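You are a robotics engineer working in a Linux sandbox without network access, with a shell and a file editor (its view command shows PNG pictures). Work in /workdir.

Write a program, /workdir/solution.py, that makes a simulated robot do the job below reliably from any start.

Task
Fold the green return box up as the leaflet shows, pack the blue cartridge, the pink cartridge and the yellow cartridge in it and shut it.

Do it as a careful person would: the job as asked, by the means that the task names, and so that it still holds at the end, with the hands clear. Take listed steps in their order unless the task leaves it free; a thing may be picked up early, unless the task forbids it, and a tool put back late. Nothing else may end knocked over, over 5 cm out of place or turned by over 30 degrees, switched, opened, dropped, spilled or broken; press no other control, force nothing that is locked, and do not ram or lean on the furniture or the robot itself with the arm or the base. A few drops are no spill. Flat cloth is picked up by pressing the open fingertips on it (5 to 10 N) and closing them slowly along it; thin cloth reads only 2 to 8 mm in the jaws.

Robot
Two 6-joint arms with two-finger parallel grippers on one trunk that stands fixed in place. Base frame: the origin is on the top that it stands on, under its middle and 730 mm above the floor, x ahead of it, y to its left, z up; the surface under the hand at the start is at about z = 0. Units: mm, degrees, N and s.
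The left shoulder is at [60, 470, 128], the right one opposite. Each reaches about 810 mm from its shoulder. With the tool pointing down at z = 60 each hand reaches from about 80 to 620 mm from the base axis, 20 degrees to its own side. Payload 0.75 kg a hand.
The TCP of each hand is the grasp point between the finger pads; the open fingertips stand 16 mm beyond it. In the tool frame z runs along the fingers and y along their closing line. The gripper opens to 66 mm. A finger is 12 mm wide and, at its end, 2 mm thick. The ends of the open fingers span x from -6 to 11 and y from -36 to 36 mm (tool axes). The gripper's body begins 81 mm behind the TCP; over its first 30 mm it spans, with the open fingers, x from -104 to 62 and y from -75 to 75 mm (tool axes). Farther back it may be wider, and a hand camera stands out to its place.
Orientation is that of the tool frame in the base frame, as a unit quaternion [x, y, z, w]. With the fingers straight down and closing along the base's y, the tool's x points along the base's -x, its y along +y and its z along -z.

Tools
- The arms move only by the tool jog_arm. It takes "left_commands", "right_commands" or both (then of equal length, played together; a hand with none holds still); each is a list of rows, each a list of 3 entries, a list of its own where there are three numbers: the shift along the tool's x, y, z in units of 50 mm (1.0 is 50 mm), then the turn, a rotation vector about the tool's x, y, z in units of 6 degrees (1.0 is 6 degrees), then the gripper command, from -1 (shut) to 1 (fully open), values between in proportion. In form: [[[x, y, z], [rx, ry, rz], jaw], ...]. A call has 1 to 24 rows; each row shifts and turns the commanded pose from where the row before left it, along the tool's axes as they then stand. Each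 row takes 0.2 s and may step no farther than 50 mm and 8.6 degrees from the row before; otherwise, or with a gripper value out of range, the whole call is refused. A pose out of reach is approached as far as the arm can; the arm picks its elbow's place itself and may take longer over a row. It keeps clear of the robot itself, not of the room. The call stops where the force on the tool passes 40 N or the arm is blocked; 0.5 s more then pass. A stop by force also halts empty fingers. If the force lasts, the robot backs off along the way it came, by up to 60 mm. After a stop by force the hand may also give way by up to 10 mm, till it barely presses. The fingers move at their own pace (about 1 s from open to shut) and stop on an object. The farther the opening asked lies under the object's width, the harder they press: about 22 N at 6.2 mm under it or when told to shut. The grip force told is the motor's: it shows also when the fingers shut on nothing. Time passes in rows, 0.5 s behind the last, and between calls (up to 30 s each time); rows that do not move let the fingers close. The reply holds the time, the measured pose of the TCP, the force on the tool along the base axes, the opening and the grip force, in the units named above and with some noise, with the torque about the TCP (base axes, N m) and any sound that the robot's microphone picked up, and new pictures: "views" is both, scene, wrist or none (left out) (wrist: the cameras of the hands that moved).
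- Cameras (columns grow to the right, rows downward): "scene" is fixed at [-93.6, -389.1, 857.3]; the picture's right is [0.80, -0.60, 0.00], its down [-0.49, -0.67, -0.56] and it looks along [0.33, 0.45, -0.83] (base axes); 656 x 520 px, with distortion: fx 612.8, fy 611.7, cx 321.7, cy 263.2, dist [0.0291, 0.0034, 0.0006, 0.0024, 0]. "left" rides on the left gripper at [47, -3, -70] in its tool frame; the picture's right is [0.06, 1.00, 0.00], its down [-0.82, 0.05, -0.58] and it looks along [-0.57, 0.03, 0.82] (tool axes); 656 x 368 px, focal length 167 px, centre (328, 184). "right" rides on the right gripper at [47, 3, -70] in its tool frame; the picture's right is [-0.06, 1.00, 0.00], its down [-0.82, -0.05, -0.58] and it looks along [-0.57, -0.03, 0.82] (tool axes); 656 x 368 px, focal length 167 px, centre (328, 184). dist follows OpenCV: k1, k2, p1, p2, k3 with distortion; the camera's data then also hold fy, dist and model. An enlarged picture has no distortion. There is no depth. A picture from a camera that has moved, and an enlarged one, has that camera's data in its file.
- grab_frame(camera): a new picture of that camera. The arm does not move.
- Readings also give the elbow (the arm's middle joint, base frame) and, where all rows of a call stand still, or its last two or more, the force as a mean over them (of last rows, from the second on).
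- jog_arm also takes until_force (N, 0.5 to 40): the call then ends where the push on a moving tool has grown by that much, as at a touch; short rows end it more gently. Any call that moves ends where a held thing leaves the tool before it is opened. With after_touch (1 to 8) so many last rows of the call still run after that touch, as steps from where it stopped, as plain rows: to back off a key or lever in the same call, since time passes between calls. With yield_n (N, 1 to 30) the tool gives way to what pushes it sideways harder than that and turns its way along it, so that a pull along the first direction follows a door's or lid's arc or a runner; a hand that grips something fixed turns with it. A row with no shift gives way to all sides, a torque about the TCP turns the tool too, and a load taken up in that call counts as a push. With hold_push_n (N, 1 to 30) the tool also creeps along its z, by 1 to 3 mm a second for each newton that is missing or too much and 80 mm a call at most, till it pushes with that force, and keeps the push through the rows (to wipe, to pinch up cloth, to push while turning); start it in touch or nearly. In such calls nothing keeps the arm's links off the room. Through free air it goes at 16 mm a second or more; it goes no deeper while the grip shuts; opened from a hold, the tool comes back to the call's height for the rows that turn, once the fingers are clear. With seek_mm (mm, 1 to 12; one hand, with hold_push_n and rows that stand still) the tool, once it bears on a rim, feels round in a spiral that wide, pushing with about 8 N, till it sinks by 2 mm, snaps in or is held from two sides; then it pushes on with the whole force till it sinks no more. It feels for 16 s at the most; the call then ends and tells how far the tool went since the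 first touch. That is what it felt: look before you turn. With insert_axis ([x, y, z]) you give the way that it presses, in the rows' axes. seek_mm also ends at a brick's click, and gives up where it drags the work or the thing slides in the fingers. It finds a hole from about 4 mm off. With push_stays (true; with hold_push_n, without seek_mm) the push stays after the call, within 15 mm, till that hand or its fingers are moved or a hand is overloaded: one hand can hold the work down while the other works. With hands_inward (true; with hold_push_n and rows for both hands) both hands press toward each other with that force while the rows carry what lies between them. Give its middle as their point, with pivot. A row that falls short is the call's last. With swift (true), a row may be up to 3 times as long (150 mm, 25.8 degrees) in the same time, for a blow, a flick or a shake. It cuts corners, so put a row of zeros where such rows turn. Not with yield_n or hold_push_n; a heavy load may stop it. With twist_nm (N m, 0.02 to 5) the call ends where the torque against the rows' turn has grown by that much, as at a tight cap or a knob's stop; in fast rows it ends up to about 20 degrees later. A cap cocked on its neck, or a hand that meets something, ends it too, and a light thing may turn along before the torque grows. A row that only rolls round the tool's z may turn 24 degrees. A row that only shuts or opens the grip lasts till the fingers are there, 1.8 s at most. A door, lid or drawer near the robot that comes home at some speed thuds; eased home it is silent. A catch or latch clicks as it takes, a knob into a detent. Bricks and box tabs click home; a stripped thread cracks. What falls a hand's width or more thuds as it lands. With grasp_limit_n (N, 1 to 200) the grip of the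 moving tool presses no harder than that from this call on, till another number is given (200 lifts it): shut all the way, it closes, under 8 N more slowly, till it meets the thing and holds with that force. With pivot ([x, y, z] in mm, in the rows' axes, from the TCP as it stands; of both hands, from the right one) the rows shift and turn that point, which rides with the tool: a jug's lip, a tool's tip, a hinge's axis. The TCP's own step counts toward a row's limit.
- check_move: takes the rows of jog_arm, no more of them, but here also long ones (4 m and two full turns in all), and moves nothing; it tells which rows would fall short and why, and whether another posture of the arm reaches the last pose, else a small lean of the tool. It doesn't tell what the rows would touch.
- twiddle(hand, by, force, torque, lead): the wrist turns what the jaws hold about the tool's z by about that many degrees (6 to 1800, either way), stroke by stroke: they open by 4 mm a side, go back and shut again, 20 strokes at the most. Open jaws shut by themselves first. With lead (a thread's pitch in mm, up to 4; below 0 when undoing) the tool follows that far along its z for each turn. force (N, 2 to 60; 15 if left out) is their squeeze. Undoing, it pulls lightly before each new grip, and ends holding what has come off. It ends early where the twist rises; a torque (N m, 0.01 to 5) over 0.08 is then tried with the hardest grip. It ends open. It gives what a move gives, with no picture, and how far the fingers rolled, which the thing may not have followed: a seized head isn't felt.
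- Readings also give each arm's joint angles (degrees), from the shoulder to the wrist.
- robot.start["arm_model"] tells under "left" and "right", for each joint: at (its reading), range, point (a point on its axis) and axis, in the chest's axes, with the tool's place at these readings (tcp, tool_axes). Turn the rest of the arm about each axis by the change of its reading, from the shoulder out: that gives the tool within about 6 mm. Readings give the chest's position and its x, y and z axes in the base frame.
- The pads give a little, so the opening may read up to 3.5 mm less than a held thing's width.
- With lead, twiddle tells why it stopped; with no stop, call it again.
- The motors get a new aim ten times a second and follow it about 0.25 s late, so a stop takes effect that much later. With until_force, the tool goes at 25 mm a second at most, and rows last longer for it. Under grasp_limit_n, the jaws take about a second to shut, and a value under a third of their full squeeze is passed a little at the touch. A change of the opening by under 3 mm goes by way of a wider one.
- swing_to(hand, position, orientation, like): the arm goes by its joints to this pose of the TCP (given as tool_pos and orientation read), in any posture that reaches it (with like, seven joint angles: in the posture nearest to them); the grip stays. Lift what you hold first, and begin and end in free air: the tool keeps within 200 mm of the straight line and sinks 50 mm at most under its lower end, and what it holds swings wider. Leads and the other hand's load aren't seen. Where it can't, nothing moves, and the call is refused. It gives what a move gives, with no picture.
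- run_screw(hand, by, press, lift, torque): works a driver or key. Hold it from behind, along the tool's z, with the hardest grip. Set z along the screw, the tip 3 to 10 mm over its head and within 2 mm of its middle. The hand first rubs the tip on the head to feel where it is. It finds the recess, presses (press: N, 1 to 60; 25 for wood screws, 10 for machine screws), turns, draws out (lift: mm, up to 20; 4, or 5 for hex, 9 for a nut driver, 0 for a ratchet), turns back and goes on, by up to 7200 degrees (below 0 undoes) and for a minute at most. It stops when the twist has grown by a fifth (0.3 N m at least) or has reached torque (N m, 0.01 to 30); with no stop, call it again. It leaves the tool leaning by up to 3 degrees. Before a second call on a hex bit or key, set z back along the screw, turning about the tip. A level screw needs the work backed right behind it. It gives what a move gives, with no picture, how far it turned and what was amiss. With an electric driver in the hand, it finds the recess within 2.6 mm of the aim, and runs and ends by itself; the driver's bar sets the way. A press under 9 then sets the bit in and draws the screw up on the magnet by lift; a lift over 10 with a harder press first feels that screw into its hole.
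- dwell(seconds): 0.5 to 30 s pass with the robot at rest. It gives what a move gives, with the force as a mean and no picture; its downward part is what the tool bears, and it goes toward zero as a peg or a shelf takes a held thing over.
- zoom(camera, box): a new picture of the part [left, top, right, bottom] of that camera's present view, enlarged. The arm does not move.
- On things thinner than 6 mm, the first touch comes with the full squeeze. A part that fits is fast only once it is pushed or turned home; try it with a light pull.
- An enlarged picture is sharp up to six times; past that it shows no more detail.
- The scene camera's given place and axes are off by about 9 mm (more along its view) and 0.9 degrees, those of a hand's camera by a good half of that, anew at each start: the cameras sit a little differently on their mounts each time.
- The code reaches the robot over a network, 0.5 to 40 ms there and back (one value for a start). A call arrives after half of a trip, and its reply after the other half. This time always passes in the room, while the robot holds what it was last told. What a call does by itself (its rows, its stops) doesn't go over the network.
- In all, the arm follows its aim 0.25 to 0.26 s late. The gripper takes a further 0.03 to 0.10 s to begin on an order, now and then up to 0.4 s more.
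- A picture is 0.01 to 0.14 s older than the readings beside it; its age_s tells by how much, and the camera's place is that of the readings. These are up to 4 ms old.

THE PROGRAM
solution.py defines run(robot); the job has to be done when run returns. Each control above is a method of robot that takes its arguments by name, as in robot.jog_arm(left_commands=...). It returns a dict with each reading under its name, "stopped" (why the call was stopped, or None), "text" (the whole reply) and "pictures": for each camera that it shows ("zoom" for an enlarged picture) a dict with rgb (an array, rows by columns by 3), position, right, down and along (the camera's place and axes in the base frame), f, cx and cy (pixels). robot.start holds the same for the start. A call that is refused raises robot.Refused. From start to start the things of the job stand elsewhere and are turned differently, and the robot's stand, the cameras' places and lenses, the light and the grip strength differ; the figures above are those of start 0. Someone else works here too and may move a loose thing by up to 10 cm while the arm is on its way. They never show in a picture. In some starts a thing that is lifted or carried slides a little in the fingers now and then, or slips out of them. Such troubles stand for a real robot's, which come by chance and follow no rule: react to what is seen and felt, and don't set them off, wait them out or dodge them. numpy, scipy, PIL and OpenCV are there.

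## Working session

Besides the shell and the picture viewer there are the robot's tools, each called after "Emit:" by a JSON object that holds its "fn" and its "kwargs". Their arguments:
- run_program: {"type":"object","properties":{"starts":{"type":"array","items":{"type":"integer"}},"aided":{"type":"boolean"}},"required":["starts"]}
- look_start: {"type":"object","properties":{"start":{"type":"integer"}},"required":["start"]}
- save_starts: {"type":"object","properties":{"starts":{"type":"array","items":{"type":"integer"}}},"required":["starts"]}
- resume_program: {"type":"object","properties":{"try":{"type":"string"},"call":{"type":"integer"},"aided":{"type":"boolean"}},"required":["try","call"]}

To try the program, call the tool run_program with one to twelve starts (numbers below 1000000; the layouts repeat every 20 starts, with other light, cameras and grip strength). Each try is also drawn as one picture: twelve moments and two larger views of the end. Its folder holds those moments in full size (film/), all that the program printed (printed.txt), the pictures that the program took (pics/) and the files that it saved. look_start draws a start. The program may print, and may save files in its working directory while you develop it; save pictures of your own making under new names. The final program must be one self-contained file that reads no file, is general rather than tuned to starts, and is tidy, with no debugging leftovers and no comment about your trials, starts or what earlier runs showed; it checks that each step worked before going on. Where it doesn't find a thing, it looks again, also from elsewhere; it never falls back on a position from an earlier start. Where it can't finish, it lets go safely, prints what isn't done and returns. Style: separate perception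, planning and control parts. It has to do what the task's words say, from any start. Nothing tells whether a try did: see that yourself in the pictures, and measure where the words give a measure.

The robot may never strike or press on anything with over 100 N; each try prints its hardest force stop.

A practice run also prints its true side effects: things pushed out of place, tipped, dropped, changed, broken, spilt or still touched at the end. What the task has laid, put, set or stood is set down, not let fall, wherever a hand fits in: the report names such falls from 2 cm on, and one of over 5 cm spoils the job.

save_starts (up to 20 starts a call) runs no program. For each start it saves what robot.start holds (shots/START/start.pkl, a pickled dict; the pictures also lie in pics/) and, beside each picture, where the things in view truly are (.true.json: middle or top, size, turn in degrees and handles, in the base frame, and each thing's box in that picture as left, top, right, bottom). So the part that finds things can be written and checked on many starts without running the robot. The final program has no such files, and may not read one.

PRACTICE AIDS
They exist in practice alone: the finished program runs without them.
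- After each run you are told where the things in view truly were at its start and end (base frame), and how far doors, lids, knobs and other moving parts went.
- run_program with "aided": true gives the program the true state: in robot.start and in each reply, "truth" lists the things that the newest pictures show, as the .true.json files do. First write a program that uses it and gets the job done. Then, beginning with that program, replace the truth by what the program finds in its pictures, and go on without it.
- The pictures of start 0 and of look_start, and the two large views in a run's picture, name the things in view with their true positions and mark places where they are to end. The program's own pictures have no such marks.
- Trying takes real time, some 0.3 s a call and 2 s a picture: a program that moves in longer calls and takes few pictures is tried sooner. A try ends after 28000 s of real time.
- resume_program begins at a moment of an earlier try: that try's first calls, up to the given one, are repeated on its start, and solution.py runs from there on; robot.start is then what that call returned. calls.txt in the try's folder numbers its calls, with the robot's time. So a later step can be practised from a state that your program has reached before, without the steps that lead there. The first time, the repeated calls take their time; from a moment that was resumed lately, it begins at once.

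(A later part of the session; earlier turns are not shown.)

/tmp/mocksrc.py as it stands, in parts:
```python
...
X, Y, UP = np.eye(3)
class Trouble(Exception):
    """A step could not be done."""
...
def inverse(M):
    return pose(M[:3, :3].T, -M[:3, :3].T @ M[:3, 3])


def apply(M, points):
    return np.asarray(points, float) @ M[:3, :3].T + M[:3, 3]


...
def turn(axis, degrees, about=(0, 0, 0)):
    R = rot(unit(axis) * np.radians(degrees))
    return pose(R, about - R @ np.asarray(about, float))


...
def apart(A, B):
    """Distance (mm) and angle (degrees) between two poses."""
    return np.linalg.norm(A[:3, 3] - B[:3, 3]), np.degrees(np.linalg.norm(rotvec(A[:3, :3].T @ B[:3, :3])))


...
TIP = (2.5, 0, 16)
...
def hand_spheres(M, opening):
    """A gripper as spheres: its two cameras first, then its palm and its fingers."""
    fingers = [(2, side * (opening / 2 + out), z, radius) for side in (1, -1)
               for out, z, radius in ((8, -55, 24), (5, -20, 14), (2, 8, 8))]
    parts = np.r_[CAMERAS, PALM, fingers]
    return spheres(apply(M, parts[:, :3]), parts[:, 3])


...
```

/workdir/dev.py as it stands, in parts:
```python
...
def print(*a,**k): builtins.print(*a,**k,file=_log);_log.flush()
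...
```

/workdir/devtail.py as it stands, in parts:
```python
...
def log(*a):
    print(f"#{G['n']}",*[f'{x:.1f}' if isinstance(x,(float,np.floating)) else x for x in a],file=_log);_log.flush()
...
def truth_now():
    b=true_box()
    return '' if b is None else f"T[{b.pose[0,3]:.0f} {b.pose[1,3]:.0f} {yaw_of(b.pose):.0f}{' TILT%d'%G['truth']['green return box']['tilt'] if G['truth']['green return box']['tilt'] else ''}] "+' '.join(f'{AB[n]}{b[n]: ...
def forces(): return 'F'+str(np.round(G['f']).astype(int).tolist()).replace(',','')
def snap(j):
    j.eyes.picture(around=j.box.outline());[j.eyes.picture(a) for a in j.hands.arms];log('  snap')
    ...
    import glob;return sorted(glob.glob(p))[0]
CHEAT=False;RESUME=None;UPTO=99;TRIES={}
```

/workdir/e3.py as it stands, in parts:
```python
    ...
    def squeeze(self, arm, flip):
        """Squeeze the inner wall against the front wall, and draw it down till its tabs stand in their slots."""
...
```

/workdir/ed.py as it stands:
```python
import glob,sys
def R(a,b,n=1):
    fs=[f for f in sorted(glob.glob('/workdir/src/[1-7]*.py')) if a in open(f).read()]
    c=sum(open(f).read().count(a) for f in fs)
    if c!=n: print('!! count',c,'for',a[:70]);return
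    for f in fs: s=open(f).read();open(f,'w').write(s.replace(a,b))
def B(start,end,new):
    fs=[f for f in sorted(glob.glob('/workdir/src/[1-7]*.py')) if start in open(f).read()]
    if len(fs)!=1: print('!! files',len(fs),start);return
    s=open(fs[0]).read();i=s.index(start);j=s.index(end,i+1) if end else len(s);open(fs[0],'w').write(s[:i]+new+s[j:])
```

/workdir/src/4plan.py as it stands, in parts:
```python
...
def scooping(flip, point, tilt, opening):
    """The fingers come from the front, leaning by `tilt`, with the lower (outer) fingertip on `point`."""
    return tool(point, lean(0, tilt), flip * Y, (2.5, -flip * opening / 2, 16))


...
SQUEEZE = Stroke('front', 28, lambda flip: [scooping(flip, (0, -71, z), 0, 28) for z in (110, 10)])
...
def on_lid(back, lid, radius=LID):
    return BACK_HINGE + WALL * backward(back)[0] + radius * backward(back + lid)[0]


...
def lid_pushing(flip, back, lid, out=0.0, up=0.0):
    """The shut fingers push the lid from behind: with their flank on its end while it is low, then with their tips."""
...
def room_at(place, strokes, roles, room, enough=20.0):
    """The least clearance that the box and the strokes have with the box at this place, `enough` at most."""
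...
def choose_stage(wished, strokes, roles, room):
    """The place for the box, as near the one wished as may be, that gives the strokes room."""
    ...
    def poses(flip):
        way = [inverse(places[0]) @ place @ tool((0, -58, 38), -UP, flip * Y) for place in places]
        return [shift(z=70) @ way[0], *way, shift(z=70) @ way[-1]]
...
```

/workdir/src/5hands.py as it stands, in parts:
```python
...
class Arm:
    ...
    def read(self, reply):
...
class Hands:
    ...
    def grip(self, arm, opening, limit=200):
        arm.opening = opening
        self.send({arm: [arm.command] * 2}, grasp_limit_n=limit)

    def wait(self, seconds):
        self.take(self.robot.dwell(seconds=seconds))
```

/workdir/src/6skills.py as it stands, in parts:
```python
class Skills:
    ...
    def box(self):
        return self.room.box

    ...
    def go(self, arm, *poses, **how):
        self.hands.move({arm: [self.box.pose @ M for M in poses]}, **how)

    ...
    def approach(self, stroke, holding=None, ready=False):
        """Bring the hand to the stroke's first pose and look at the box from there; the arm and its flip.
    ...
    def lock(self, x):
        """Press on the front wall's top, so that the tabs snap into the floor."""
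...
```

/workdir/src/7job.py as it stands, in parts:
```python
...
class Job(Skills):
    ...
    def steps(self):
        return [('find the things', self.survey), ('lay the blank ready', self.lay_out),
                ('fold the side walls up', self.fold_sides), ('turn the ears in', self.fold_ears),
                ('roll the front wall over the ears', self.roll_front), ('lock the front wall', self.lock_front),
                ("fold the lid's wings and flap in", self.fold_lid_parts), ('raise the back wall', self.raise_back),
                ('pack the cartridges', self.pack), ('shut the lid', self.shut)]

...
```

View /workdir/v/a.png

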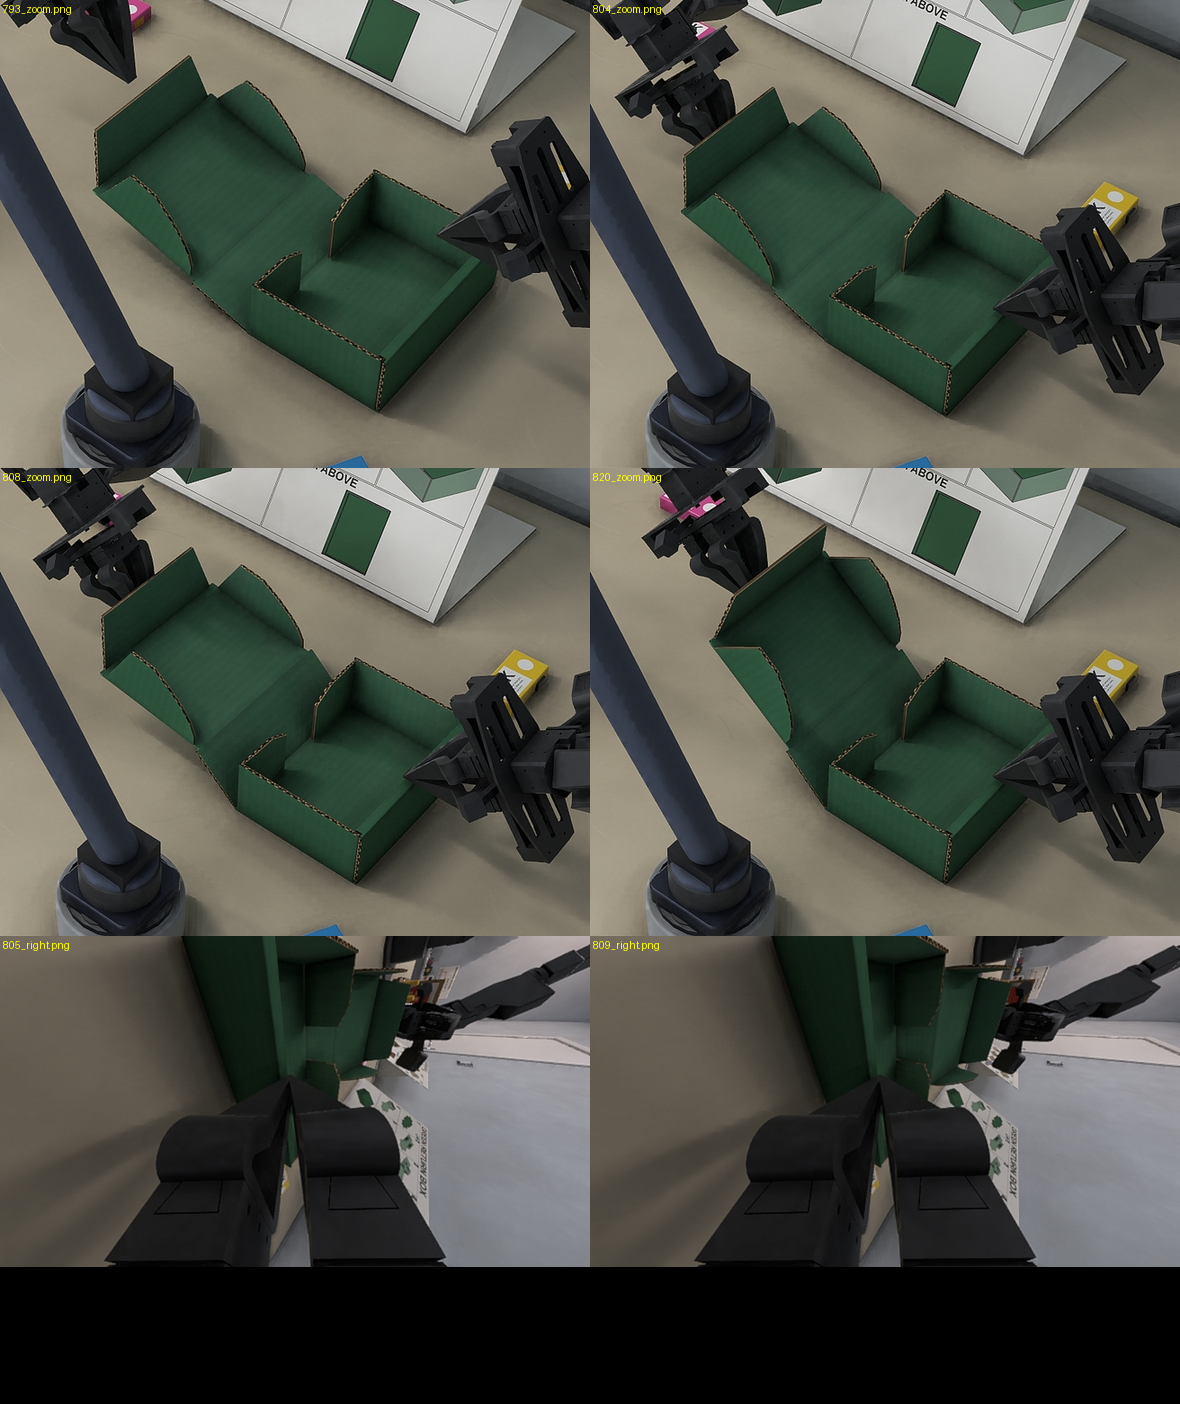

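```bash
cd /workdir; cat src/[1-4]*.py > /tmp/p.py; python - <<'E'
exec(open('/tmp/p.py').read())
for f in (1,-1):
    M=lid_pushing(f,18,0); print(f,on_lid(18,0).round(1),'tip',apply(M,TIP).round(1),'lid end in tool',apply(inverse(M),on_lid(18,0)).round(1),'y axis',M[:3,1].round(2))
E
./lg 072_start30 | sed -n '/CK5/,/CK6/p' | cut -c1-170 | head -60
```

```text
1 [  0.  224.2  54.4] tip [  0.  208.9  48.1] lid end in tool [2.5 5.6 0.4] y axis [ 0.    0.67 -0.74]
-1 [  0.  224.2  54.4] tip [  0.  208.9  48.1] lid end in tool [ 2.5 -5.6  0.4] y axis [-0.   -0.67  0.74]
#684 CK5 lock the front wall clock 1061 real 1258 T[193 86 9] RBE92 LBE92
#688 look2 327/227 d[2.1 -4.5 -0.8] 
#698 ! None ["left hand out of reach, approached as far as the arm can: row 1 (row 1: the arm can't take that pose from this posture; short by 0.0 mm and 4.0 degree"]
#698 TROUBLE a move fell short send:1401<grip:1478<tow:1637<set_stage:1607<fold_lid_parts:2131
#707 look2 563/177 d[4.8 -1.3 -0.2] 
#710 look2 313/193 d[4.1 -2.8 -0.5] 
#723 look2 374/146 d[4.9 -0.2 -0.2] 
#727 look2 299/214 d[4.9 -1.5 -0.4] 
#743 look2 306/141 d[4.3 -1.3 0.1] 
#747 look2 328/176 d[4.4 -2.7 -0.1] 
#762 look2 197/263 d[5.9 0.6 -1.3] 
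#766 look2 308/208 d[4.8 -2.9 -0.4] 
#781 look2 347/178 d[5.2 -0.4 0.1] 
#785 look2 285/204 d[4.9 -2.3 -0.1] 
#802 look2 330/159 d[4.1 -0.3 -0.1] 
#802 TROUBLE the box does not follow the hands set_stage:1610<fold_lid_parts:2131<attempt:2046
#810 look2 544/255 d[4.4 -0.6 -0.2] 
#813 look2 336/188 d[4.1 -1.9 -0.3] 
#830 look2 336/169 d[4.3 -1.3 -0.2] 
#834 look2 330/141 d[4.4 -1.1 -0.4] 
#850 look2 341/169 d[4.8 -0.7 -0.7] 
#854 look2 337/180 d[4.8 -2.1 -1.0] 
#868 look2 325/133 d[4.4 -0.5 -0.2] 
#872 look2 294/228 d[4.4 -2.6 -0.4] 
#888 look2 361/213 d[5.0 -0.6 -0.6] 
#892 look2 303/177 d[4.8 -2.0 -0.8] 
#905 look2 335/174 d[4.2 -0.3 -0.2] 
#905 TROUBLE the box does not follow the hands set_stage:1610<fold_lid_parts:2131<attempt:2046
#913 look2 544/250 d[4.5 -0.5 -0.3] 
#916 look2 334/180 d[4.1 -1.7 -0.4] 
#932 look2 333/142 d[4.8 -1.1 -0.1] 
#936 look2 335/168 d[4.9 -1.9 -0.3] 
#945 ! None ["left hand out of reach, approached as far as the arm can: row 1 (row 1: the arm can't take that pose from this posture; short by 0.0 mm and 3.0 degree"]
#949 look2 346/132 d[4.8 -0.7 -0.6] 
#953 look2 299/175 d[4.8 -2.5 -0.8] 
#970 look2 317/133 d[4.4 -1.2 -0.0] 
#974 look2 352/180 d[4.5 -2.2 -0.2] 
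#988 look2 296/155 d[4.7 -0.9 0.1] 
#992 look2 323/182 d[4.7 -1.9 -0.1] 
#1007 look2 330/122 d[4.3 -0.3 -0.9] 
#1011 look2 433/133 d[4.7 0.5 -0.9] 
#1023 pry flap 1 table 1.4 card 3.7 angle -2.0 width 46.6 46.7 19.5
#1029 look2 421/146 d[5.0 1.0 -0.3] LF21/20
#1032 look2 601/200 d[5.3 0.5 -0.3] 
#1037 look3 651/213 d[5.3 0.7 -0.2] 
#1052 fold flap 120 [-0.2 0.5 -0.3] T[136 65 -21] WT84 IW95 LF120 RBE92 LBE92
#1057 look3 426/212 d[5.2 0.1 -0.3] LF72/70
#1063 look3 619/259 d[4.8 -0.1 -0.2] 
#1076 look3 630/228 d[1.9 -3.7 -0.4] WT90/84
#1080 look3 712/178 d[2.4 -3.2 -0.4] WT90/84
#1093 pry right wing 1 table 1.0 card 3.4 angle -1.9 width 48.9 42.4 0.0
#1100 look3 664/171 d[2.4 -3.8 0.1] WT90/84 RLW1/0
#1104 look3 752/167 d[2.7 -3.4 0.1] WT90/84
#1118 pry right wing 1 table 1.2 card 3.6 angle -2.0 width 48.2 46.8 18.3
#1125 look3 653/177 d[1.5 -4.3 -0.7] WT90/84 RLW22/20
#1129 look3 612/171 d[1.5 -4.4 -0.7] WT90/84
#1140 look3 746/134 d[3.9 -3.1 0.1] WT90/84
#1144 look3 729/183 d[4.0 -3.0 0.2] WT90/84
#1155 pry left wing -1 table 1.2 card 3.5 angle -2.1 width 50.3 46.9 19.0
#1162 look3 659/194 d[3.5 -2.6 0.0] WT90/84 LLW20/20
```

```bash
cd /workdir; cat > e4.py <<'E'
exec(open('/workdir/ed.py').read())
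R("along, flip * Y, (2.5, 7 * flip, 1))","along, flip * Y, (2.5, -13 * flip, -7))")
R("""[lid_pushing(flip, back, lid, 36, 60), lid_pushing(flip, back, lid, 34, -4),
                                           lid_pushing(flip, 90, 18), lid_pushing(flip, 90, 90)])""",
"""[lid_pushing(flip, back, lid, 40, 60), lid_pushing(flip, back - 5, lid, 32),
                                           lid_pushing(flip, 90, 18), lid_pushing(flip, 90, 90)])""")
R("        snap(self)  # DEV\n        log('lifted'","        log('lifted'")
R("self.go(arm, lid_pushing(flip, *now, 34, -4), step=8)","""below = now[0] - 5, now[1]
        self.go(arm, lid_pushing(flip, *below, 32), lid_pushing(flip, *below, 14), step=8, free=True)""")
B("        for k, stop in enumerate([now, *steps(","        log('pushed'","""        self.go(arm, lid_pushing(flip, *below), lid_pushing(flip, *now), step=8)
        log(' under', arm.miss, forces(), truth_now())  # DEV
        if SNAP: snap(self)  # DEV
        self.go(arm, *(lid_pushing(flip, *stop) for stop in steps([now, *stops, (90, lid)], 5)), step=8)
""")
B("        for opening in (30, 42, 42, 50):","        arm.trim, thickness","""        for opening in (30, 42, 42, 50):
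            if arm.width > 13:
                self.hands.wait(8)
                log(' waited', arm.width, arm.miss, truth_now())  # DEV
            if arm.width > 13:
                self.go(arm, *(scooping(flip, (0, -63, 10), tilt, 20) for tilt in (-10, 8, -10, 0)), angle=3)
                log(' rocked', arm.width, arm.miss, truth_now())  # DEV
            if arm.width > 13:
                self.hands.grip(arm, opening)
                self.hands.wait(3)
                self.hands.grip(arm, 0)
                log(' again', arm.width, arm.miss, truth_now())  # DEV
""")
B("        for x in (0, 45, -45):\n            if self.hands.clicks < 2","        if not self.hands.clicks:\n            raise","""        for x in (0, 45, -45):
            if x and not self.hands.clicks:
                arm, flip = self.approach(SQUEEZE)
                self.go(arm, SQUEEZE.poses(flip)[1], step=10, free=True)
                self.squeeze(arm, flip)
            self.lock(x)
            if self.hands.clicks > 1:
                break
""")
B("        self.stage = choose_stage(","    def make_room","""        goal = choose_stage(wished @ turn(UP, askew if abs(askew) < 6 else 0), strokes, self.roles, self.room)
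        self.stage, slide = goal, self.tow if self.box['front'] > 80 else self.drag
        for _ in range(5):
            before = self.box.pose
            if not slide(goal):
                return
            if slide == self.tow and np.all(np.less(apart(before, self.box.pose), (4, 2))):
                break
        if np.any(np.greater(apart(self.box.pose, goal), (40, 10))) and \\
                room_at(self.box.pose, strokes, self.roles, self.room) < -10:
            raise Trouble('the box does not follow the hands')
        self.stage = self.box.pose

""")
E
python e4.py; sed -i 's/^CHEAT=False;/SNAP=False;CHEAT=False;/' devtail.py; ./build "RESUME=[('072_start16',6,9),('072_start2',3,5),('072_start20',3,5)];TRIES=dict(tries=1);SNAP=True"; cat src/[1-4]*.py > /tmp/p.py; python - <<'E'
exec(open('/tmp/p.py').read())
for b,l in ((13,0),(18,0),(25,2),(40,8),(44,9.4),(48,11),(52,12),(60,15),(90,18)):
    M=lid_pushing(1,b,l); print(b,l,on_lid(b,l).round(1),'tip',apply(M,TIP).round(1),'lid end in tool',apply(inverse(M),on_lid(b,l)).round(1), 'low',(hand_spheres(M,0)@[0,0,1,-1]).min().round())
E
```

```text
13 0 [  0.  228.2  40. ] tip [  0.  220.2  13.5] lid end in tool [  2.5 -14.3  -7.7] low 9.0
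18 0 [  0.  224.2  54.4] tip [  0.  216.3  27.9] lid end in tool [  2.5 -14.4  -7.6] low 24.0
25 2 [  0.  214.8  77.4] tip [  0.  207.1  51. ] lid end in tool [  2.5 -14.4  -7.4] low 47.0
40 8 [  0.  181.6 122.8] tip [  0.  174.3  96.8] lid end in tool [  2.5 -14.5  -6.8] low 93.0
44 9.4 [  0.  170.7 132.6] tip [  0.  163.5 106.6] lid end in tool [  2.5 -14.5  -6.7] low 102.0
48 11 [  0.  158.6 141.5] tip [  0.  151.5 115.7] lid end in tool [  2.5 -14.4  -6.6] low 112.0
52 12 [  0.  146.8 148.8] tip [  0.  132.  113.9] lid end in tool [  2.5 -16.1 -18.4] low 110.0
60 15 [  0.  119.8 161. ] tip [  0.  111.9 123.8] lid end in tool [  2.5 -22.3 -14.7] low 120.0
90 18 [  0.   26.6 167.1] tip [  0.   40.2 131.6] lid end in tool [  2.5 -35.4   2.4] low 128.0
```

Emit:
{"fn": "resume_program", "kwargs": {"try": "072_start16", "call": 696, "aided": true}}

```text
start 16: the program ran to its end; ended at 1416 s after 191 calls; force stops 0; side effects: none; picture: runs/076_start16/film.png
truly, at the start (base frame, mm): green return box middle [142.0, 131.0, 2.0], turned -10.0 degrees; blue cartridge middle [61.0, -136.0, 8.0], turned -29.0 degrees; green return box inside top [142.0, 133.0, 3.0], turned -10.0 degrees; pink cartridge middle [370.0, 148.0, 8.0], turned 23.0 degrees; yellow cartridge middle [383.0, -41.0, 8.0], turned 111.0 degrees; green return box right front ear middle [236.0, 26.0, 2.0], turned to -0.0 degrees (shut 90.0, open 0.0); green return box right back ear middle [266.0, 198.0, 2.0], turned to 0.0 degrees (shut 90.0, open 0.0); green return box right lid wing middle [270.0, 291.0, 2.0], turned to 0.0 degrees (shut 90.0, open 0.0); green return box right side middle [251.0, 112.0, 2.0], turned to -0.0 degrees (shut 90.0, open 0.0);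 green return box inner wall middle [115.0, -21.0, 2.0], turned to -0.0 degrees (shut 90.0, open 0.0); green return box wall top middle [121.0, 10.0, 2.0], turned to -0.0 degrees (shut 90.0, open 0.0); green return box back wall middle [158.0, 221.0, 2.0], turned to -0.0 degrees (shut 90.0, open 0.0); green return box front wall middle [126.0, 42.0, 2.0], turned to -0.0 degrees (shut 90.0, open 0.0); leaflet middle [555.0, 201.0, 133.0], turned -91.0 degrees; green return box lid middle [173.0, 305.0, 2.0], turned to -0.0 degrees (shut 90.0, open 0.0); green return box lid flap middle [187.0, 384.0, 2.0], turned to -0.0 degrees (shut 90.0, open 0.0)
truly, at the end (base frame, mm): green return box middle [233.0, -64.0, 2.0], turned 0.0 degrees; green return box inside top [233.0, -63.0, 3.0], turned 0.0 degrees; guide post middle [219.0, 641.0, 43.0], turned 90.0 degrees; guide post middle [171.0, 641.0, 43.0], turned 90.0 degrees; wing nut middle [285.0, 665.0, 12.0], turned -90.0 degrees; guide post middle [219.0, 689.0, 43.0], turned 90.0 degrees; green return box wall top middle [232.0, -123.0, 59.0], turned to 94.1 degrees (shut 90.0, open 0.0); guide post middle [171.0, 689.0, 43.0], turned 90.0 degrees; green return box front wall middle [232.0, -126.0, 31.0], turned to 89.5 degrees (shut 90.0, open 0.0); green return box inner wall middle [232.0, -119.0, 30.0], turned to 85.2 degrees (shut 90.0, open 0.0); green return box lid flap middle [232.0, -115.0, 30.0], turned to 85.3 degrees (shut 90.0, open 0.0); green return box left front ear middle [180.0, -122.0, 31.0], turned to 89.6 degrees (shut 90.0, open 0.0); leaflet middle [555.0, 201.0, 133.0], turned -91.0 degrees; green return box lid middle [233.0, -57.0, 57.0], turned to 94.5 degrees (shut 90.0, open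 0.0); green return box right side middle [314.0, -65.0, 31.0], turned to 89.8 degrees (shut 90.0, open 0.0); green return box right lid wing middle [308.0, -60.0, 36.0], turned to 93.5 degrees (shut 90.0, open 0.0)
truly, parts that move: green return box right front ear turns from 90 (shut) to 0 (open) degrees: -0 at the start, -0 to 90 on the way, 89.6 at the end; green return box right back ear turns from 90 (shut) to 0 (open) degrees: 0 at the start, 0 to 91.5 on the way, 90.8 at the end; green return box right lid wing turns from 90 (shut) to 0 (open) degrees: 0 at the start, 0 to 94.2 on the way, 93.5 at the end; green return box right side turns from 90 (shut) to 0 (open) degrees: -0 at the start, -0 to 89.8 on the way, 89.8 at the end; green return box inner wall turns from 90 (shut) to 0 (open) degrees: -0 at the start, -0 to 91.3 on the way, 85.2 at the end; green return box wall top turns from 90 (shut) to 0 (open) degrees: -0 at the start, -0 to 94.1 on the way, 94.1 at the end; green return box back wall turns from 90 (shut) to 0 (open) degrees: -0 at the start, -0.1 to 90.5 on the way, 88.1 at the end; green return box front wall turns from 90 (shut) to 0 (open) degrees: -0 at the start, -0 to 90.4 on the way, 89.5 at the end
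done
```

```bash
cd /workdir; ./lg 076_start16 | cut -c1-200 | grep -v -E "cart|snap"; ./build "TRIES=dict(tries=4)"; python mock.py 8 16 2>&1 | tail -5
```

```text
#700 look2 599/196 d[-7.9 1.3 -0.3] 
#705 look3 743/274 d[-8.2 1.4 -0.3] 
#718 lifted 2.1 [-0.2 -1.3 -0.4] T[232 -55 -1 TILT2] WT93 IW86 L12 LF55 RLW94 LLW93 LBE92
#725 look3 798/286 d[-8.3 0.8 0.4] BW17/18 L2/2 LF59/60
#731 look3 761/298 d[-8.2 1.3 0.4] 
#736 look3 758/291 d[-8.3 1.4 0.4] 
#745 under [0.2 0.6 0.3] F[[2 2 -4] [-2 0 14]] T[232 -56 -1] WT94 IW86 BW18 LF60 RLW94 LLW93 LBE92
#750 pushed [-2. -1.1 0.7] T[232 -56 -1] WT94 IW86 L9 LF60 RLW94 LLW93 LBE92
#755 look3 649/220 d[-7.6 2.6 0.6] BW45/90 L-1/1 LF61/60
#757 CK7 raise the back wall clock 1215 real 142 T[232 -56 -1] WT94 IW86 LF60 RLW94 LLW93 LBE92
#761 look3 736/279 d[-7.8 1.3 0.4] 
#788 look3 748/291 d[-7.8 1.4 0.4] 
#812 look2 636/267 d[-8.0 1.3 0.5] 
#840 look2 581/316 d[-8.2 0.9 0.5] 
#844 look2 395/209 d[-8.2 0.7 0.4] 
#849 look3 570/329 d[-8.3 1.3 0.5] 
#860 under [0.3 0. -0.8] F[[1 1 -4] [-1 0 14]] T[232 -56 -1] WT94 IW85 BW42 LF60 RLW94 LLW93 LBE92
#865 pushed [-0.5 -0.8 -1.6] T[232 -56 -1] WT94 IW85 L48 LF60 RLW94 LLW93 LBE92
#868 lowered [-0.6 -1.1 -0.4] F[[-2 7 2] [3 5 -2]] T[232 -58 -1] WT94 IW85 L52 LF60 RLW94 LLW93 LBE92
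#870 swept [0. 3.7 6.1] [-0.9 -1.3 -0.3] F[[-2 7 3] [-2 -8 -2]] T[233 -59 -1] WT94 IW85 L52 LF120 RLW94 LLW93 LBE92
#871 tuck [59.5 63. ] [0.2 3. 5.8] [-1.1 0.1 -4.4] F[[-3 10 4] [3 4 -5]] T[233 -63 -1] WT94 IW85 L55 LF115 RLW94 LLW93 LBE92
#872 tuck [66.5 70. ] [0.7 2.6 6.1] [-1.7 2. -8.2] F[[-2 8 8] [3 5 -6]] T[233 -66 -1] WT94 IW85 L59 LF116 RLW94 LLW93 LBE92
#873 tuck [73.5 77. ] [0.5 1.3 1.7] [-1.7 -0.1 -0.3] F[[-3 7 2] [3 2 -2]] T[233 -65 0] WT94 IW85 BW87 L78 LF114 RLW94 LLW93
#877 shut [57.4 57.3] T[233 -64 0] WT94 IW85 L94 LF86 RLW94 LLW92
#886 look2 422/371 d[-8.4 0.3 -0.7] BW87/88 L91/94 LF85/85
#887 CK9 shut the lid clock 1416 real 391 T[233 -64 0] WT94 IW85 BW88 L94 LF85 RLW94 LLW92
8 |0 b[420. -70.] drag[230.  55.]0 xr |1 |2 |3 |4 |5 p[ 420. -245.] tow[220. -55.]0 |6 |7 b p y |8 |9 sim 1102s calls 413 pics 214 cpu 11
16 xr |0 p[385. 350.] y[ 420. -105.] drag[230.  55.]-0 xr |1 |2 |3 |4 |5 tow[220. -55.]-0 |6 |7 b p y |8 |9 sim 1075s calls 414 pics 212 cpu 11
```

Emit:
{"fn": "run_program", "kwargs": {"starts": [40,42,43,44,45,46,47,49,50,52,54,55], "aided": true}}

```text
start 40: the program ran to its end; ended at 1518 s after 980 calls; force stops 2, the hardest at 40 N; side effects: none; picture: runs/077_start40/film.png
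truly, at the start (base frame, mm): green return box middle [179.0, 153.0, 2.0], turned 6.0 degrees; blue cartridge middle [410.0, -207.0, 8.0], turned 98.0 degrees; green return box inside top [178.0, 155.0, 3.0], turned 6.0 degrees; pink cartridge middle [358.0, -98.0, 8.0], turned -127.0 degrees; yellow cartridge middle [194.0, -164.0, 8.0], turned 111.0 degrees; green return box right side middle [289.0, 165.0, 2.0], turned to -0.0 degrees (shut 90.0, open 0.0); green return box right front ear middle [298.0, 78.0, 2.0], turned to -0.0 degrees (shut 90.0, open 0.0); green return box right back ear middle [280.0, 252.0, 2.0], turned to 0.0 degrees (shut 90.0, open 0.0); green return box front wall middle [188.0, 63.0, 2.0], turned to -0.0 degrees (shut 90.0, open 0.0); leaflet middle [550.0, 201.0, 133.0], turned -88.0 degrees; green return box wall top middle [191.0, 31.0, 2.0], turned to -0.0 degrees (shut 90.0, open 0.0); green return box inner wall middle [195.0, -1.0, 2.0], turned to -0.0 degrees (shut 90.0, open 0.0); green return box back wall middle [169.0, 244.0, 2.0], turned to -0.0 degrees (shut 90.0, open 0.0); green return box right lid wing middle [257.0, 342.0, 2.0], turned to 0.0 degrees (shut 90.0, open 0.0); green return box left side middle [69.0, 142.0, 2.0], turned to -0.0 degrees (shut 90.0, open 0.0); green return box lid middle [160.0, 329.0, 2.0], turned to -0.0 degrees (shut 90.0, open 0.0)
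truly, at the end (base frame, mm): green return box middle [205.0, -59.0, 2.0], turned -2.0 degrees; green return box inside top [205.0, -57.0, 3.0], turned -2.0 degrees; guide post middle [219.0, 641.0, 43.0], turned 90.0 degrees; guide post middle [171.0, 641.0, 43.0], turned 90.0 degrees; guide post middle [219.0, 689.0, 43.0], turned 90.0 degrees; wing nut middle [285.0, 665.0, 12.0], turned -90.0 degrees; green return box wall top middle [203.0, -117.0, 59.0], turned to 91.1 degrees (shut 90.0, open 0.0); guide post middle [171.0, 689.0, 43.0], turned 90.0 degrees; wing nut middle [340.0, 665.0, 12.0], turned -90.0 degrees; green return box front wall middle [203.0, -120.0, 31.0], turned to 89.5 degrees (shut 90.0, open 0.0); green return box inner wall middle [203.0, -113.0, 31.0], turned to 88.2 degrees (shut 90.0, open 0.0); green return box lid flap middle [203.0, -109.0, 33.0], turned to 86.9 degrees (shut 90.0, open 0.0); bale marker middle [400.0, 665.0, 9.0], turned -90.0 degrees; leaflet middle [550.0, 201.0, 133.0], turned -88.0 degrees; green return box lid middle [205.0, -52.0, 59.0], turned to 92.9 degrees (shut 90.0, open 0.0); green return box right lid wing middle [281.0, -56.0, 38.0], turned to 93.5 degrees (shut 90.0, open 0.0)
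truly, parts that move: green return box right side turns from 90 (shut) to 0 (open) degrees: -0 at the start, -0 to 158.9 on the way, 89.9 at the end; green return box right front ear turns from 90 (shut) to 0 (open) degrees: -0 at the start, -71.3 to 146.4 on the way, 89.6 at the end; green return box right back ear turns from 90 (shut) to 0 (open) degrees: 0 at the start, -71.2 to 161.1 on the way, 90.7 at the end; green return box front wall turns from 90 (shut) to 0 (open) degrees: -0 at the start, -0.3 to 90.5 on the way, 89.5 at the end; green return box wall top turns from 90 (shut) to 0 (open) degrees: -0 at the start, -0.8 to 96.4 on the way, 91.1 at the end; green return box inner wall turns from 90 (shut) to 0 (open) degrees: -0 at the start, -0 to 109.6 on the way, 88.2 at the end; green return box back wall turns from 90 (shut) to 0 (open) degrees: -0 at the start, -1.3 to 90.5 on the way, 88 at the end; green return box right lid wing turns from 90 (shut) to 0 (open) degrees: 0 at the start, 0 to 164.5 on the way, 93.5 at the end
done

start 42: the program ran to its end; ended at 1403 s after 923 calls; force stops 0; side effects: none; picture: runs/077_start42/film.png
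truly, at the start (base frame, mm): green return box middle [208.0, 85.0, 2.0], turned 50.0 degrees; blue cartridge middle [220.0, -245.0, 8.0], turned 104.0 degrees; green return box inside top [206.0, 86.0, 3.0], turned 50.0 degrees; pink cartridge middle [341.0, -148.0, 8.0], turned 17.0 degrees; yellow cartridge middle [535.0, -198.0, 8.0], turned -174.0 degrees; green return box right front ear middle [346.0, 114.0, 2.0], turned to -0.0 degrees (shut 90.0, open 0.0); green return box right side middle [279.0, 170.0, 2.0], turned to -0.0 degrees (shut 90.0, open 0.0); green return box front wall middle [277.0, 27.0, 2.0], turned to -0.0 degrees (shut 90.0, open 0.0); green return box wall top middle [302.0, 6.0, 2.0], turned to -0.0 degrees (shut 90.0, open 0.0); green return box inner wall middle [326.0, -14.0, 2.0], turned to -0.0 degrees (shut 90.0, open 0.0); green return box right back ear middle [212.0, 226.0, 2.0], turned to 0.0 degrees (shut 90.0, open 0.0); leaflet middle [602.0, 117.0, 133.0], turned -89.0 degrees; green return box back wall middle [138.0, 144.0, 2.0], turned to -0.0 degrees (shut 90.0, open 0.0); green return box left front ear middle [204.0, -56.0, 2.0], turned to -0.0 degrees (shut 90.0, open 0.0); green return box left side middle [137.0, 0.0, 2.0], turned to -0.0 degrees (shut 90.0, open 0.0); green return box right lid wing middle [133.0, 275.0, 2.0], turned to 0.0 degrees (shut 90.0, open 0.0)
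truly, at the end (base frame, mm): green return box middle [231.0, -65.0, 2.0], turned 1.0 degrees; green return box inside top [231.0, -63.0, 3.0], turned 1.0 degrees; guide post middle [269.0, 639.0, 43.0], turned 90.0 degrees; guide post middle [221.0, 639.0, 43.0], turned 90.0 degrees; wing nut middle [335.0, 615.0, 12.0], turned -90.0 degrees; wing nut middle [390.0, 615.0, 12.0], turned -90.0 degrees; green return box wall top middle [232.0, -123.0, 60.0], turned to 90.5 degrees (shut 90.0, open 0.0); bale marker middle [450.0, 615.0, 9.0], turned -90.0 degrees; green return box front wall middle [232.0, -127.0, 31.0], turned to 89.5 degrees (shut 90.0, open 0.0); green return box inner wall middle [232.0, -120.0, 31.0], turned to 88.8 degrees (shut 90.0, open 0.0); green return box lid flap middle [232.0, -115.0, 29.0], turned to 84.8 degrees (shut 90.0, open 0.0); green return box left front ear middle [180.0, -125.0, 31.0], turned to 89.6 degrees (shut 90.0, open 0.0); green return box lid middle [231.0, -58.0, 57.0], turned to 95.0 degrees (shut 90.0, open 0.0); green return box right side middle [312.0, -63.0, 31.0], turned to 89.9 degrees (shut 90.0, open 0.0); green return box right lid wing middle [307.0, -58.0, 36.0], turned to 92.5 degrees (shut 90.0, open 0.0); green return box left side middle [149.0, -67.0, 31.0], turned to 89.9 degrees (shut 90.0, open 0.0)
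truly, parts that move: green return box right front ear turns from 90 (shut) to 0 (open) degrees: -0 at the start, -34.3 to 146.4 on the way, 89.6 at the end; green return box right side turns from 90 (shut) to 0 (open) degrees: -0 at the start, -0 to 148.5 on the way, 89.9 at the end; green return box front wall turns from 90 (shut) to 0 (open) degrees: -0 at the start, -0.2 to 90.5 on the way, 89.5 at the end; green return box wall top turns from 90 (shut) to 0 (open) degrees: -0 at the start, -0.5 to 97.1 on the way, 90.5 at the end; green return box inner wall turns from 90 (shut) to 0 (open) degrees: -0 at the start, -0 to 108.7 on the way, 88.8 at the end; green return box right back ear turns from 90 (shut) to 0 (open) degrees: 0 at the start, -34.2 to 161 on the way, 90.5 at the end; green return box back wall turns from 90 (shut) to 0 (open) degrees: -0 at the start, -0.7 to 90.5 on the way, 88.1 at the end; green return box left front ear turns from 90 (shut) to 0 (open) degrees: -0 at the start, -52.1 to 148 on the way, 89.6 at the end
done

start 43: the program ran to its end; ended at 1595 s after 1029 calls; force stops 0; side effects: none; picture: runs/077_start43/film.png
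truly, at the start (base frame, mm): green return box middle [143.0, 134.0, 2.0], turned -21.0 degrees; blue cartridge middle [234.0, -64.0, 8.0], turned -19.0 degrees; green return box inside top [144.0, 135.0, 3.0], turned -21.0 degrees; pink cartridge middle [347.0, 15.0, 8.0], turned 167.0 degrees; yellow cartridge middle [217.0, -208.0, 8.0], turned 133.0 degrees; leaflet middle [514.0, 120.0, 133.0], turned -90.0 degrees; green return box right back ear middle [278.0, 177.0, 2.0], turned to 0.0 degrees (shut 90.0, open 0.0); green return box right side middle [247.0, 95.0, 2.0], turned to -0.0 degrees (shut 90.0, open 0.0); green return box right front ear middle [216.0, 13.0, 2.0], turned to -0.0 degrees (shut 90.0, open 0.0); green return box right lid wing middle [298.0, 267.0, 2.0], turned to 0.0 degrees (shut 90.0, open 0.0); green return box back wall middle [175.0, 219.0, 2.0], turned to -0.0 degrees (shut 90.0, open 0.0); green return box lid middle [206.0, 299.0, 2.0], turned to -0.0 degrees (shut 90.0, open 0.0); green return box front wall middle [111.0, 49.0, 2.0], turned to -0.0 degrees (shut 90.0, open 0.0); green return box wall top middle [100.0, 19.0, 2.0], turned to -0.0 degrees (shut 90.0, open 0.0); green return box inner wall middle [88.0, -11.0, 2.0], turned to -0.0 degrees (shut 90.0, open 0.0); green return box lid flap middle [234.0, 374.0, 2.0], turned to -0.0 degrees (shut 90.0, open 0.0)
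truly, at the end (base frame, mm): green return box middle [210.0, -86.0, 2.0], turned -3.0 degrees; green return box inside top [210.0, -84.0, 3.0], turned -3.0 degrees; guide post middle [169.0, 591.0, 43.0], turned 90.0 degrees; guide post middle [121.0, 591.0, 43.0], turned 90.0 degrees; wing nut middle [235.0, 615.0, 12.0], turned -90.0 degrees; wing nut middle [290.0, 615.0, 12.0], turned -90.0 degrees; green return box wall top middle [207.0, -145.0, 60.0], turned to 89.5 degrees (shut 90.0, open 0.0); green return box front wall middle [207.0, -148.0, 31.0], turned to 89.5 degrees (shut 90.0, open 0.0); green return box inner wall middle [207.0, -141.0, 31.0], turned to 89.8 degrees (shut 90.0, open 0.0); green return box lid flap middle [208.0, -136.0, 32.0], turned to 86.1 degrees (shut 90.0, open 0.0); green return box left front ear middle [155.0, -142.0, 31.0], turned to 89.6 degrees (shut 90.0, open 0.0); green return box lid middle [210.0, -79.0, 58.0], turned to 93.7 degrees (shut 90.0, open 0.0); green return box right side middle [292.0, -90.0, 31.0], turned to 89.8 degrees (shut 90.0, open 0.0); green return box right lid wing middle [287.0, -85.0, 37.0], turned to 91.9 degrees (shut 90.0, open 0.0); green return box left lid wing middle [134.0, -77.0, 37.0], turned to 90.8 degrees (shut 90.0, open 0.0); green return box left side middle [129.0, -82.0, 31.0], turned to 89.8 degrees (shut 90.0, open 0.0)
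truly, parts that move: green return box right back ear turns from 90 (shut) to 0 (open) degrees: 0 at the start, -53.7 to 160.5 on the way, 90.4 at the end; green return box right side turns from 90 (shut) to 0 (open) degrees: -0 at the start, -0 to 153.7 on the way, 89.8 at the end; green return box right front ear turns from 90 (shut) to 0 (open) degrees: -0 at the start, -53.8 to 148.4 on the way, 89.6 at the end; green return box right lid wing turns from 90 (shut) to 0 (open) degrees: 0 at the start, 0 to 159.8 on the way, 91.9 at the end; green return box back wall turns from 90 (shut) to 0 (open) degrees: -0 at the start, -0.6 to 90.5 on the way, 88 at the end; green return box lid turns from 90 (shut) to 0 (open) degrees: -0 at the start, -0.2 to 95.3 on the way, 93.7 at the end; green return box front wall turns from 90 (shut) to 0 (open) degrees: -0 at the start, -0.2 to 90.5 on the way, 89.5 at the end; green return box wall top turns from 90 (shut) to 0 (open) degrees: -0 at the start, -0.4 to 96.9 on the way, 89.5 at the end
done

start 44: the program ran to its end; ended at 1689 s after 1094 calls; force stops 0; side effects: none; picture: runs/077_start44/film.png
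truly, at the start (base frame, mm): green return box middle [269.0, 260.0, 2.0], turned -24.0 degrees; blue cartridge middle [314.0, -14.0, 8.0], turned 104.0 degrees; green return box inside top [270.0, 262.0, 3.0], turned -24.0 degrees; pink cartridge middle [138.0, 5.0, 8.0], turned -15.0 degrees; yellow cartridge middle [293.0, -169.0, 8.0], turned 165.0 degrees; green return box right front ear middle [333.0, 135.0, 2.0], turned to -0.0 degrees (shut 90.0, open 0.0); green return box lid middle [342.0, 421.0, 2.0], turned to -0.0 degrees (shut 90.0, open 0.0); green return box back wall middle [306.0, 343.0, 2.0], turned to -0.0 degrees (shut 90.0, open 0.0); green return box right lid wing middle [432.0, 383.0, 2.0], turned to 0.0 degrees (shut 90.0, open 0.0); green return box left lid wing middle [254.0, 464.0, 2.0], turned to 0.0 degrees (shut 90.0, open 0.0); green return box right back ear middle [406.0, 294.0, 2.0], turned to 0.0 degrees (shut 90.0, open 0.0); green return box inner wall middle [205.0, 119.0, 2.0], turned to -0.0 degrees (shut 90.0, open 0.0); green return box lid flap middle [375.0, 494.0, 2.0], turned to -0.0 degrees (shut 90.0, open 0.0); green return box left back ear middle [204.0, 385.0, 2.0], turned to 0.0 degrees (shut 90.0, open 0.0); green return box wall top middle [218.0, 148.0, 2.0], turned to -0.0 degrees (shut 90.0, open 0.0); green return box front wall middle [231.0, 177.0, 2.0], turned to -0.0 degrees (shut 90.0, open 0.0)
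truly, at the end (base frame, mm): green return box middle [203.0, -90.0, 2.0], turned -4.0 degrees; green return box inside top [203.0, -88.0, 3.0], turned -4.0 degrees; green return box wall top middle [199.0, -148.0, 59.0], turned to 91.4 degrees (shut 90.0, open 0.0); green return box front wall middle [199.0, -151.0, 31.0], turned to 89.5 degrees (shut 90.0, open 0.0); guide post middle [269.0, 691.0, 43.0], turned 90.0 degrees; green return box inner wall middle [199.0, -144.0, 31.0], turned to 87.9 degrees (shut 90.0, open 0.0); guide post middle [221.0, 691.0, 43.0], turned 90.0 degrees; green return box lid flap middle [200.0, -140.0, 31.0], turned to 85.8 degrees (shut 90.0, open 0.0); green return box right side middle [285.0, -95.0, 31.0], turned to 89.8 degrees (shut 90.0, open 0.0); green return box lid middle [204.0, -83.0, 58.0], turned to 94.0 degrees (shut 90.0, open 0.0); green return box right lid wing middle [280.0, -90.0, 37.0], turned to 90.8 degrees (shut 90.0, open 0.0); guide post middle [269.0, 739.0, 43.0], turned 90.0 degrees; guide post middle [221.0, 739.0, 43.0], turned 90.0 degrees; wing nut middle [335.0, 715.0, 12.0], turned -90.0 degrees; wing nut middle [390.0, 715.0, 12.0], turned -90.0 degrees; leaflet middle [588.0, 192.0, 133.0], turned -92.0 degrees
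truly, parts that move: green return box right front ear turns from 90 (shut) to 0 (open) degrees: -0 at the start, -26.1 to 147.3 on the way, 89.6 at the end; green return box lid turns from 90 (shut) to 0 (open) degrees: -0 at the start, -0.3 to 94.8 on the way, 94 at the end; green return box back wall turns from 90 (shut) to 0 (open) degrees: -0 at the start, -0.7 to 90.5 on the way, 88 at the end; green return box right lid wing turns from 90 (shut) to 0 (open) degrees: 0 at the start, 0 to 154.8 on the way, 90.8 at the end; green return box left lid wing turns from 90 (shut) to 0 (open) degrees: 0 at the start, 0 to 156.6 on the way, 90.6 at the end; green return box right back ear turns from 90 (shut) to 0 (open) degrees: 0 at the start, -26 to 160.1 on the way, 90 at the end; green return box inner wall turns from 90 (shut) to 0 (open) degrees: -0 at the start, -0.1 to 109.6 on the way, 87.9 at the end; green return box lid flap turns from 90 (shut) to 0 (open) degrees: -0 at the start, -0 to 119 on the way, 85.8 at the end
done

start 45: the program ran to its end; ended at 1930 s after 1261 calls; force stops 0; side effects: none; picture: runs/077_start45/film.png
truly, at the start (base frame, mm): green return box middle [170.0, 244.0, 2.0], turned -27.0 degrees; blue cartridge middle [109.0, -15.0, 8.0], turned 76.0 degrees; green return box inside top [171.0, 245.0, 3.0], turned -27.0 degrees; pink cartridge middle [340.0, 45.0, 8.0], turned -50.0 degrees; yellow cartridge middle [393.0, -133.0, 8.0], turned 39.0 degrees; green return box right front ear middle [229.0, 116.0, 2.0], turned to -0.0 degrees (shut 90.0, open 0.0); green return box right side middle [269.0, 194.0, 2.0], turned to -0.0 degrees (shut 90.0, open 0.0); green return box inner wall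 middle [100.0, 105.0, 2.0], turned to -0.0 degrees (shut 90.0, open 0.0); green return box wall top middle [115.0, 134.0, 2.0], turned to -0.0 degrees (shut 90.0, open 0.0); green return box front wall middle [129.0, 162.0, 2.0], turned to -0.0 degrees (shut 90.0, open 0.0); green return box lid flap middle [285.0, 473.0, 2.0], turned to -0.0 degrees (shut 90.0, open 0.0); green return box right lid wing middle [338.0, 360.0, 2.0], turned to 0.0 degrees (shut 90.0, open 0.0); green return box lid middle [249.0, 401.0, 2.0], turned to -0.0 degrees (shut 90.0, open 0.0); green return box right back ear middle [308.0, 272.0, 2.0], turned to 0.0 degrees (shut 90.0, open 0.0); green return box left lid wing middle [163.0, 448.0, 2.0], turned to 0.0 degrees (shut 90.0, open 0.0); green return box back wall middle [211.0, 325.0, 2.0], turned to -0.0 degrees (shut 90.0, open 0.0)
truly, at the end (base frame, mm): green return box middle [202.0, -60.0, 2.0], turned -3.0 degrees; blue cartridge middle [154.0, -53.0, 11.0], turned -92.0 degrees; green return box inside top [202.0, -58.0, 3.0], turned -3.0 degrees; pink cartridge middle [249.0, -57.0, 11.0], turned -92.0 degrees; yellow cartridge middle [204.0, -56.0, 11.0], turned 87.0 degrees; green return box lid flap middle [211.0, 116.0, 144.0], turned to 64.3 degrees (shut 90.0, open 0.0); guide post middle [269.0, 691.0, 43.0], turned 90.0 degrees; guide post middle [221.0, 691.0, 43.0], turned 90.0 degrees; green return box wall top middle [199.0, -118.0, 59.0], turned to 91.5 degrees (shut 90.0, open 0.0); green return box front wall middle [199.0, -122.0, 31.0], turned to 89.5 degrees (shut 90.0, open 0.0); green return box lid middle [209.0, 84.0, 81.0], turned to 0.8 degrees (shut 90.0, open 0.0); green return box right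 lid wing middle [284.0, 68.0, 98.0], turned to 94.8 degrees (shut 90.0, open 0.0); green return box inner wall middle [199.0, -114.0, 31.0], turned to 87.8 degrees (shut 90.0, open 0.0); green return box left front ear middle [147.0, -115.0, 31.0], turned to 89.6 degrees (shut 90.0, open 0.0); green return box left lid wing middle [134.0, 75.0, 98.0], turned to 96.3 degrees (shut 90.0, open 0.0); guide post middle [269.0, 739.0, 43.0], turned 90.0 degrees
truly, parts that move: green return box right front ear turns from 90 (shut) to 0 (open) degrees: -0 at the start, -60.5 to 153.6 on the way, 89.6 at the end; green return box right side turns from 90 (shut) to 0 (open) degrees: -0 at the start, -0 to 155.7 on the way, 90.8 at the end; green return box inner wall turns from 90 (shut) to 0 (open) degrees: -0 at the start, -0 to 108.8 on the way, 87.8 at the end; green return box wall top turns from 90 (shut) to 0 (open) degrees: -0 at the start, -0.8 to 97.3 on the way, 91.5 at the end; green return box front wall turns from 90 (shut) to 0 (open) degrees: -0 at the start, -0.2 to 90.5 on the way, 89.5 at the end; green return box lid flap turns from 90 (shut) to 0 (open) degrees: -0 at the start, -0 to 122.6 on the way, 64.3 at the end; green return box right lid wing turns from 90 (shut) to 0 (open) degrees: 0 at the start, 0 to 160.6 on the way, 94.8 at the end; green return box lid turns from 90 (shut) to 0 (open) degrees: -0 at the start, -0.2 to 11.8 on the way, 0.8 at the end
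Stopped shut the lid the box does not show as expected

start 46: the program ran to its end; ended at 1608 s after 1029 calls; force stops 0; side effects: none; picture: runs/077_start46/film.png
truly, at the start (base frame, mm): green return box middle [251.0, 197.0, 2.0], turned -153.0 degrees; blue cartridge middle [179.0, -54.0, 8.0], turned 145.0 degrees; green return box inside top [252.0, 195.0, 3.0], turned -153.0 degrees; pink cartridge middle [449.0, -160.0, 8.0], turned 108.0 degrees; yellow cartridge middle [306.0, -235.0, 8.0], turned 64.0 degrees; green return box back wall middle [293.0, 116.0, 2.0], turned to -0.0 degrees (shut 90.0, open 0.0); green return box left back ear middle [389.0, 169.0, 2.0], turned to 0.0 degrees (shut 90.0, open 0.0); green return box lid middle [332.0, 40.0, 2.0], turned to -0.0 degrees (shut 90.0, open 0.0); green return box left lid wing middle [420.0, 82.0, 2.0], turned to 0.0 degrees (shut 90.0, open 0.0); green return box right lid wing middle [246.0, -7.0, 2.0], turned to 0.0 degrees (shut 90.0, open 0.0); green return box left side middle [349.0, 247.0, 2.0], turned to -0.0 degrees (shut 90.0, open 0.0); green return box lid flap middle [369.0, -32.0, 2.0], turned to -0.0 degrees (shut 90.0, open 0.0); green return box right back ear middle [193.0, 68.0, 2.0], turned to 0.0 degrees (shut 90.0, open 0.0); green return box right side middle [153.0, 146.0, 2.0], turned to -0.0 degrees (shut 90.0, open 0.0); green return box front wall middle [209.0, 277.0, 2.0], turned to -0.0 degrees (shut 90.0, open 0.0); green return box left front ear middle [309.0, 325.0, 2.0], turned to -0.0 degrees (shut 90.0, open 0.0)
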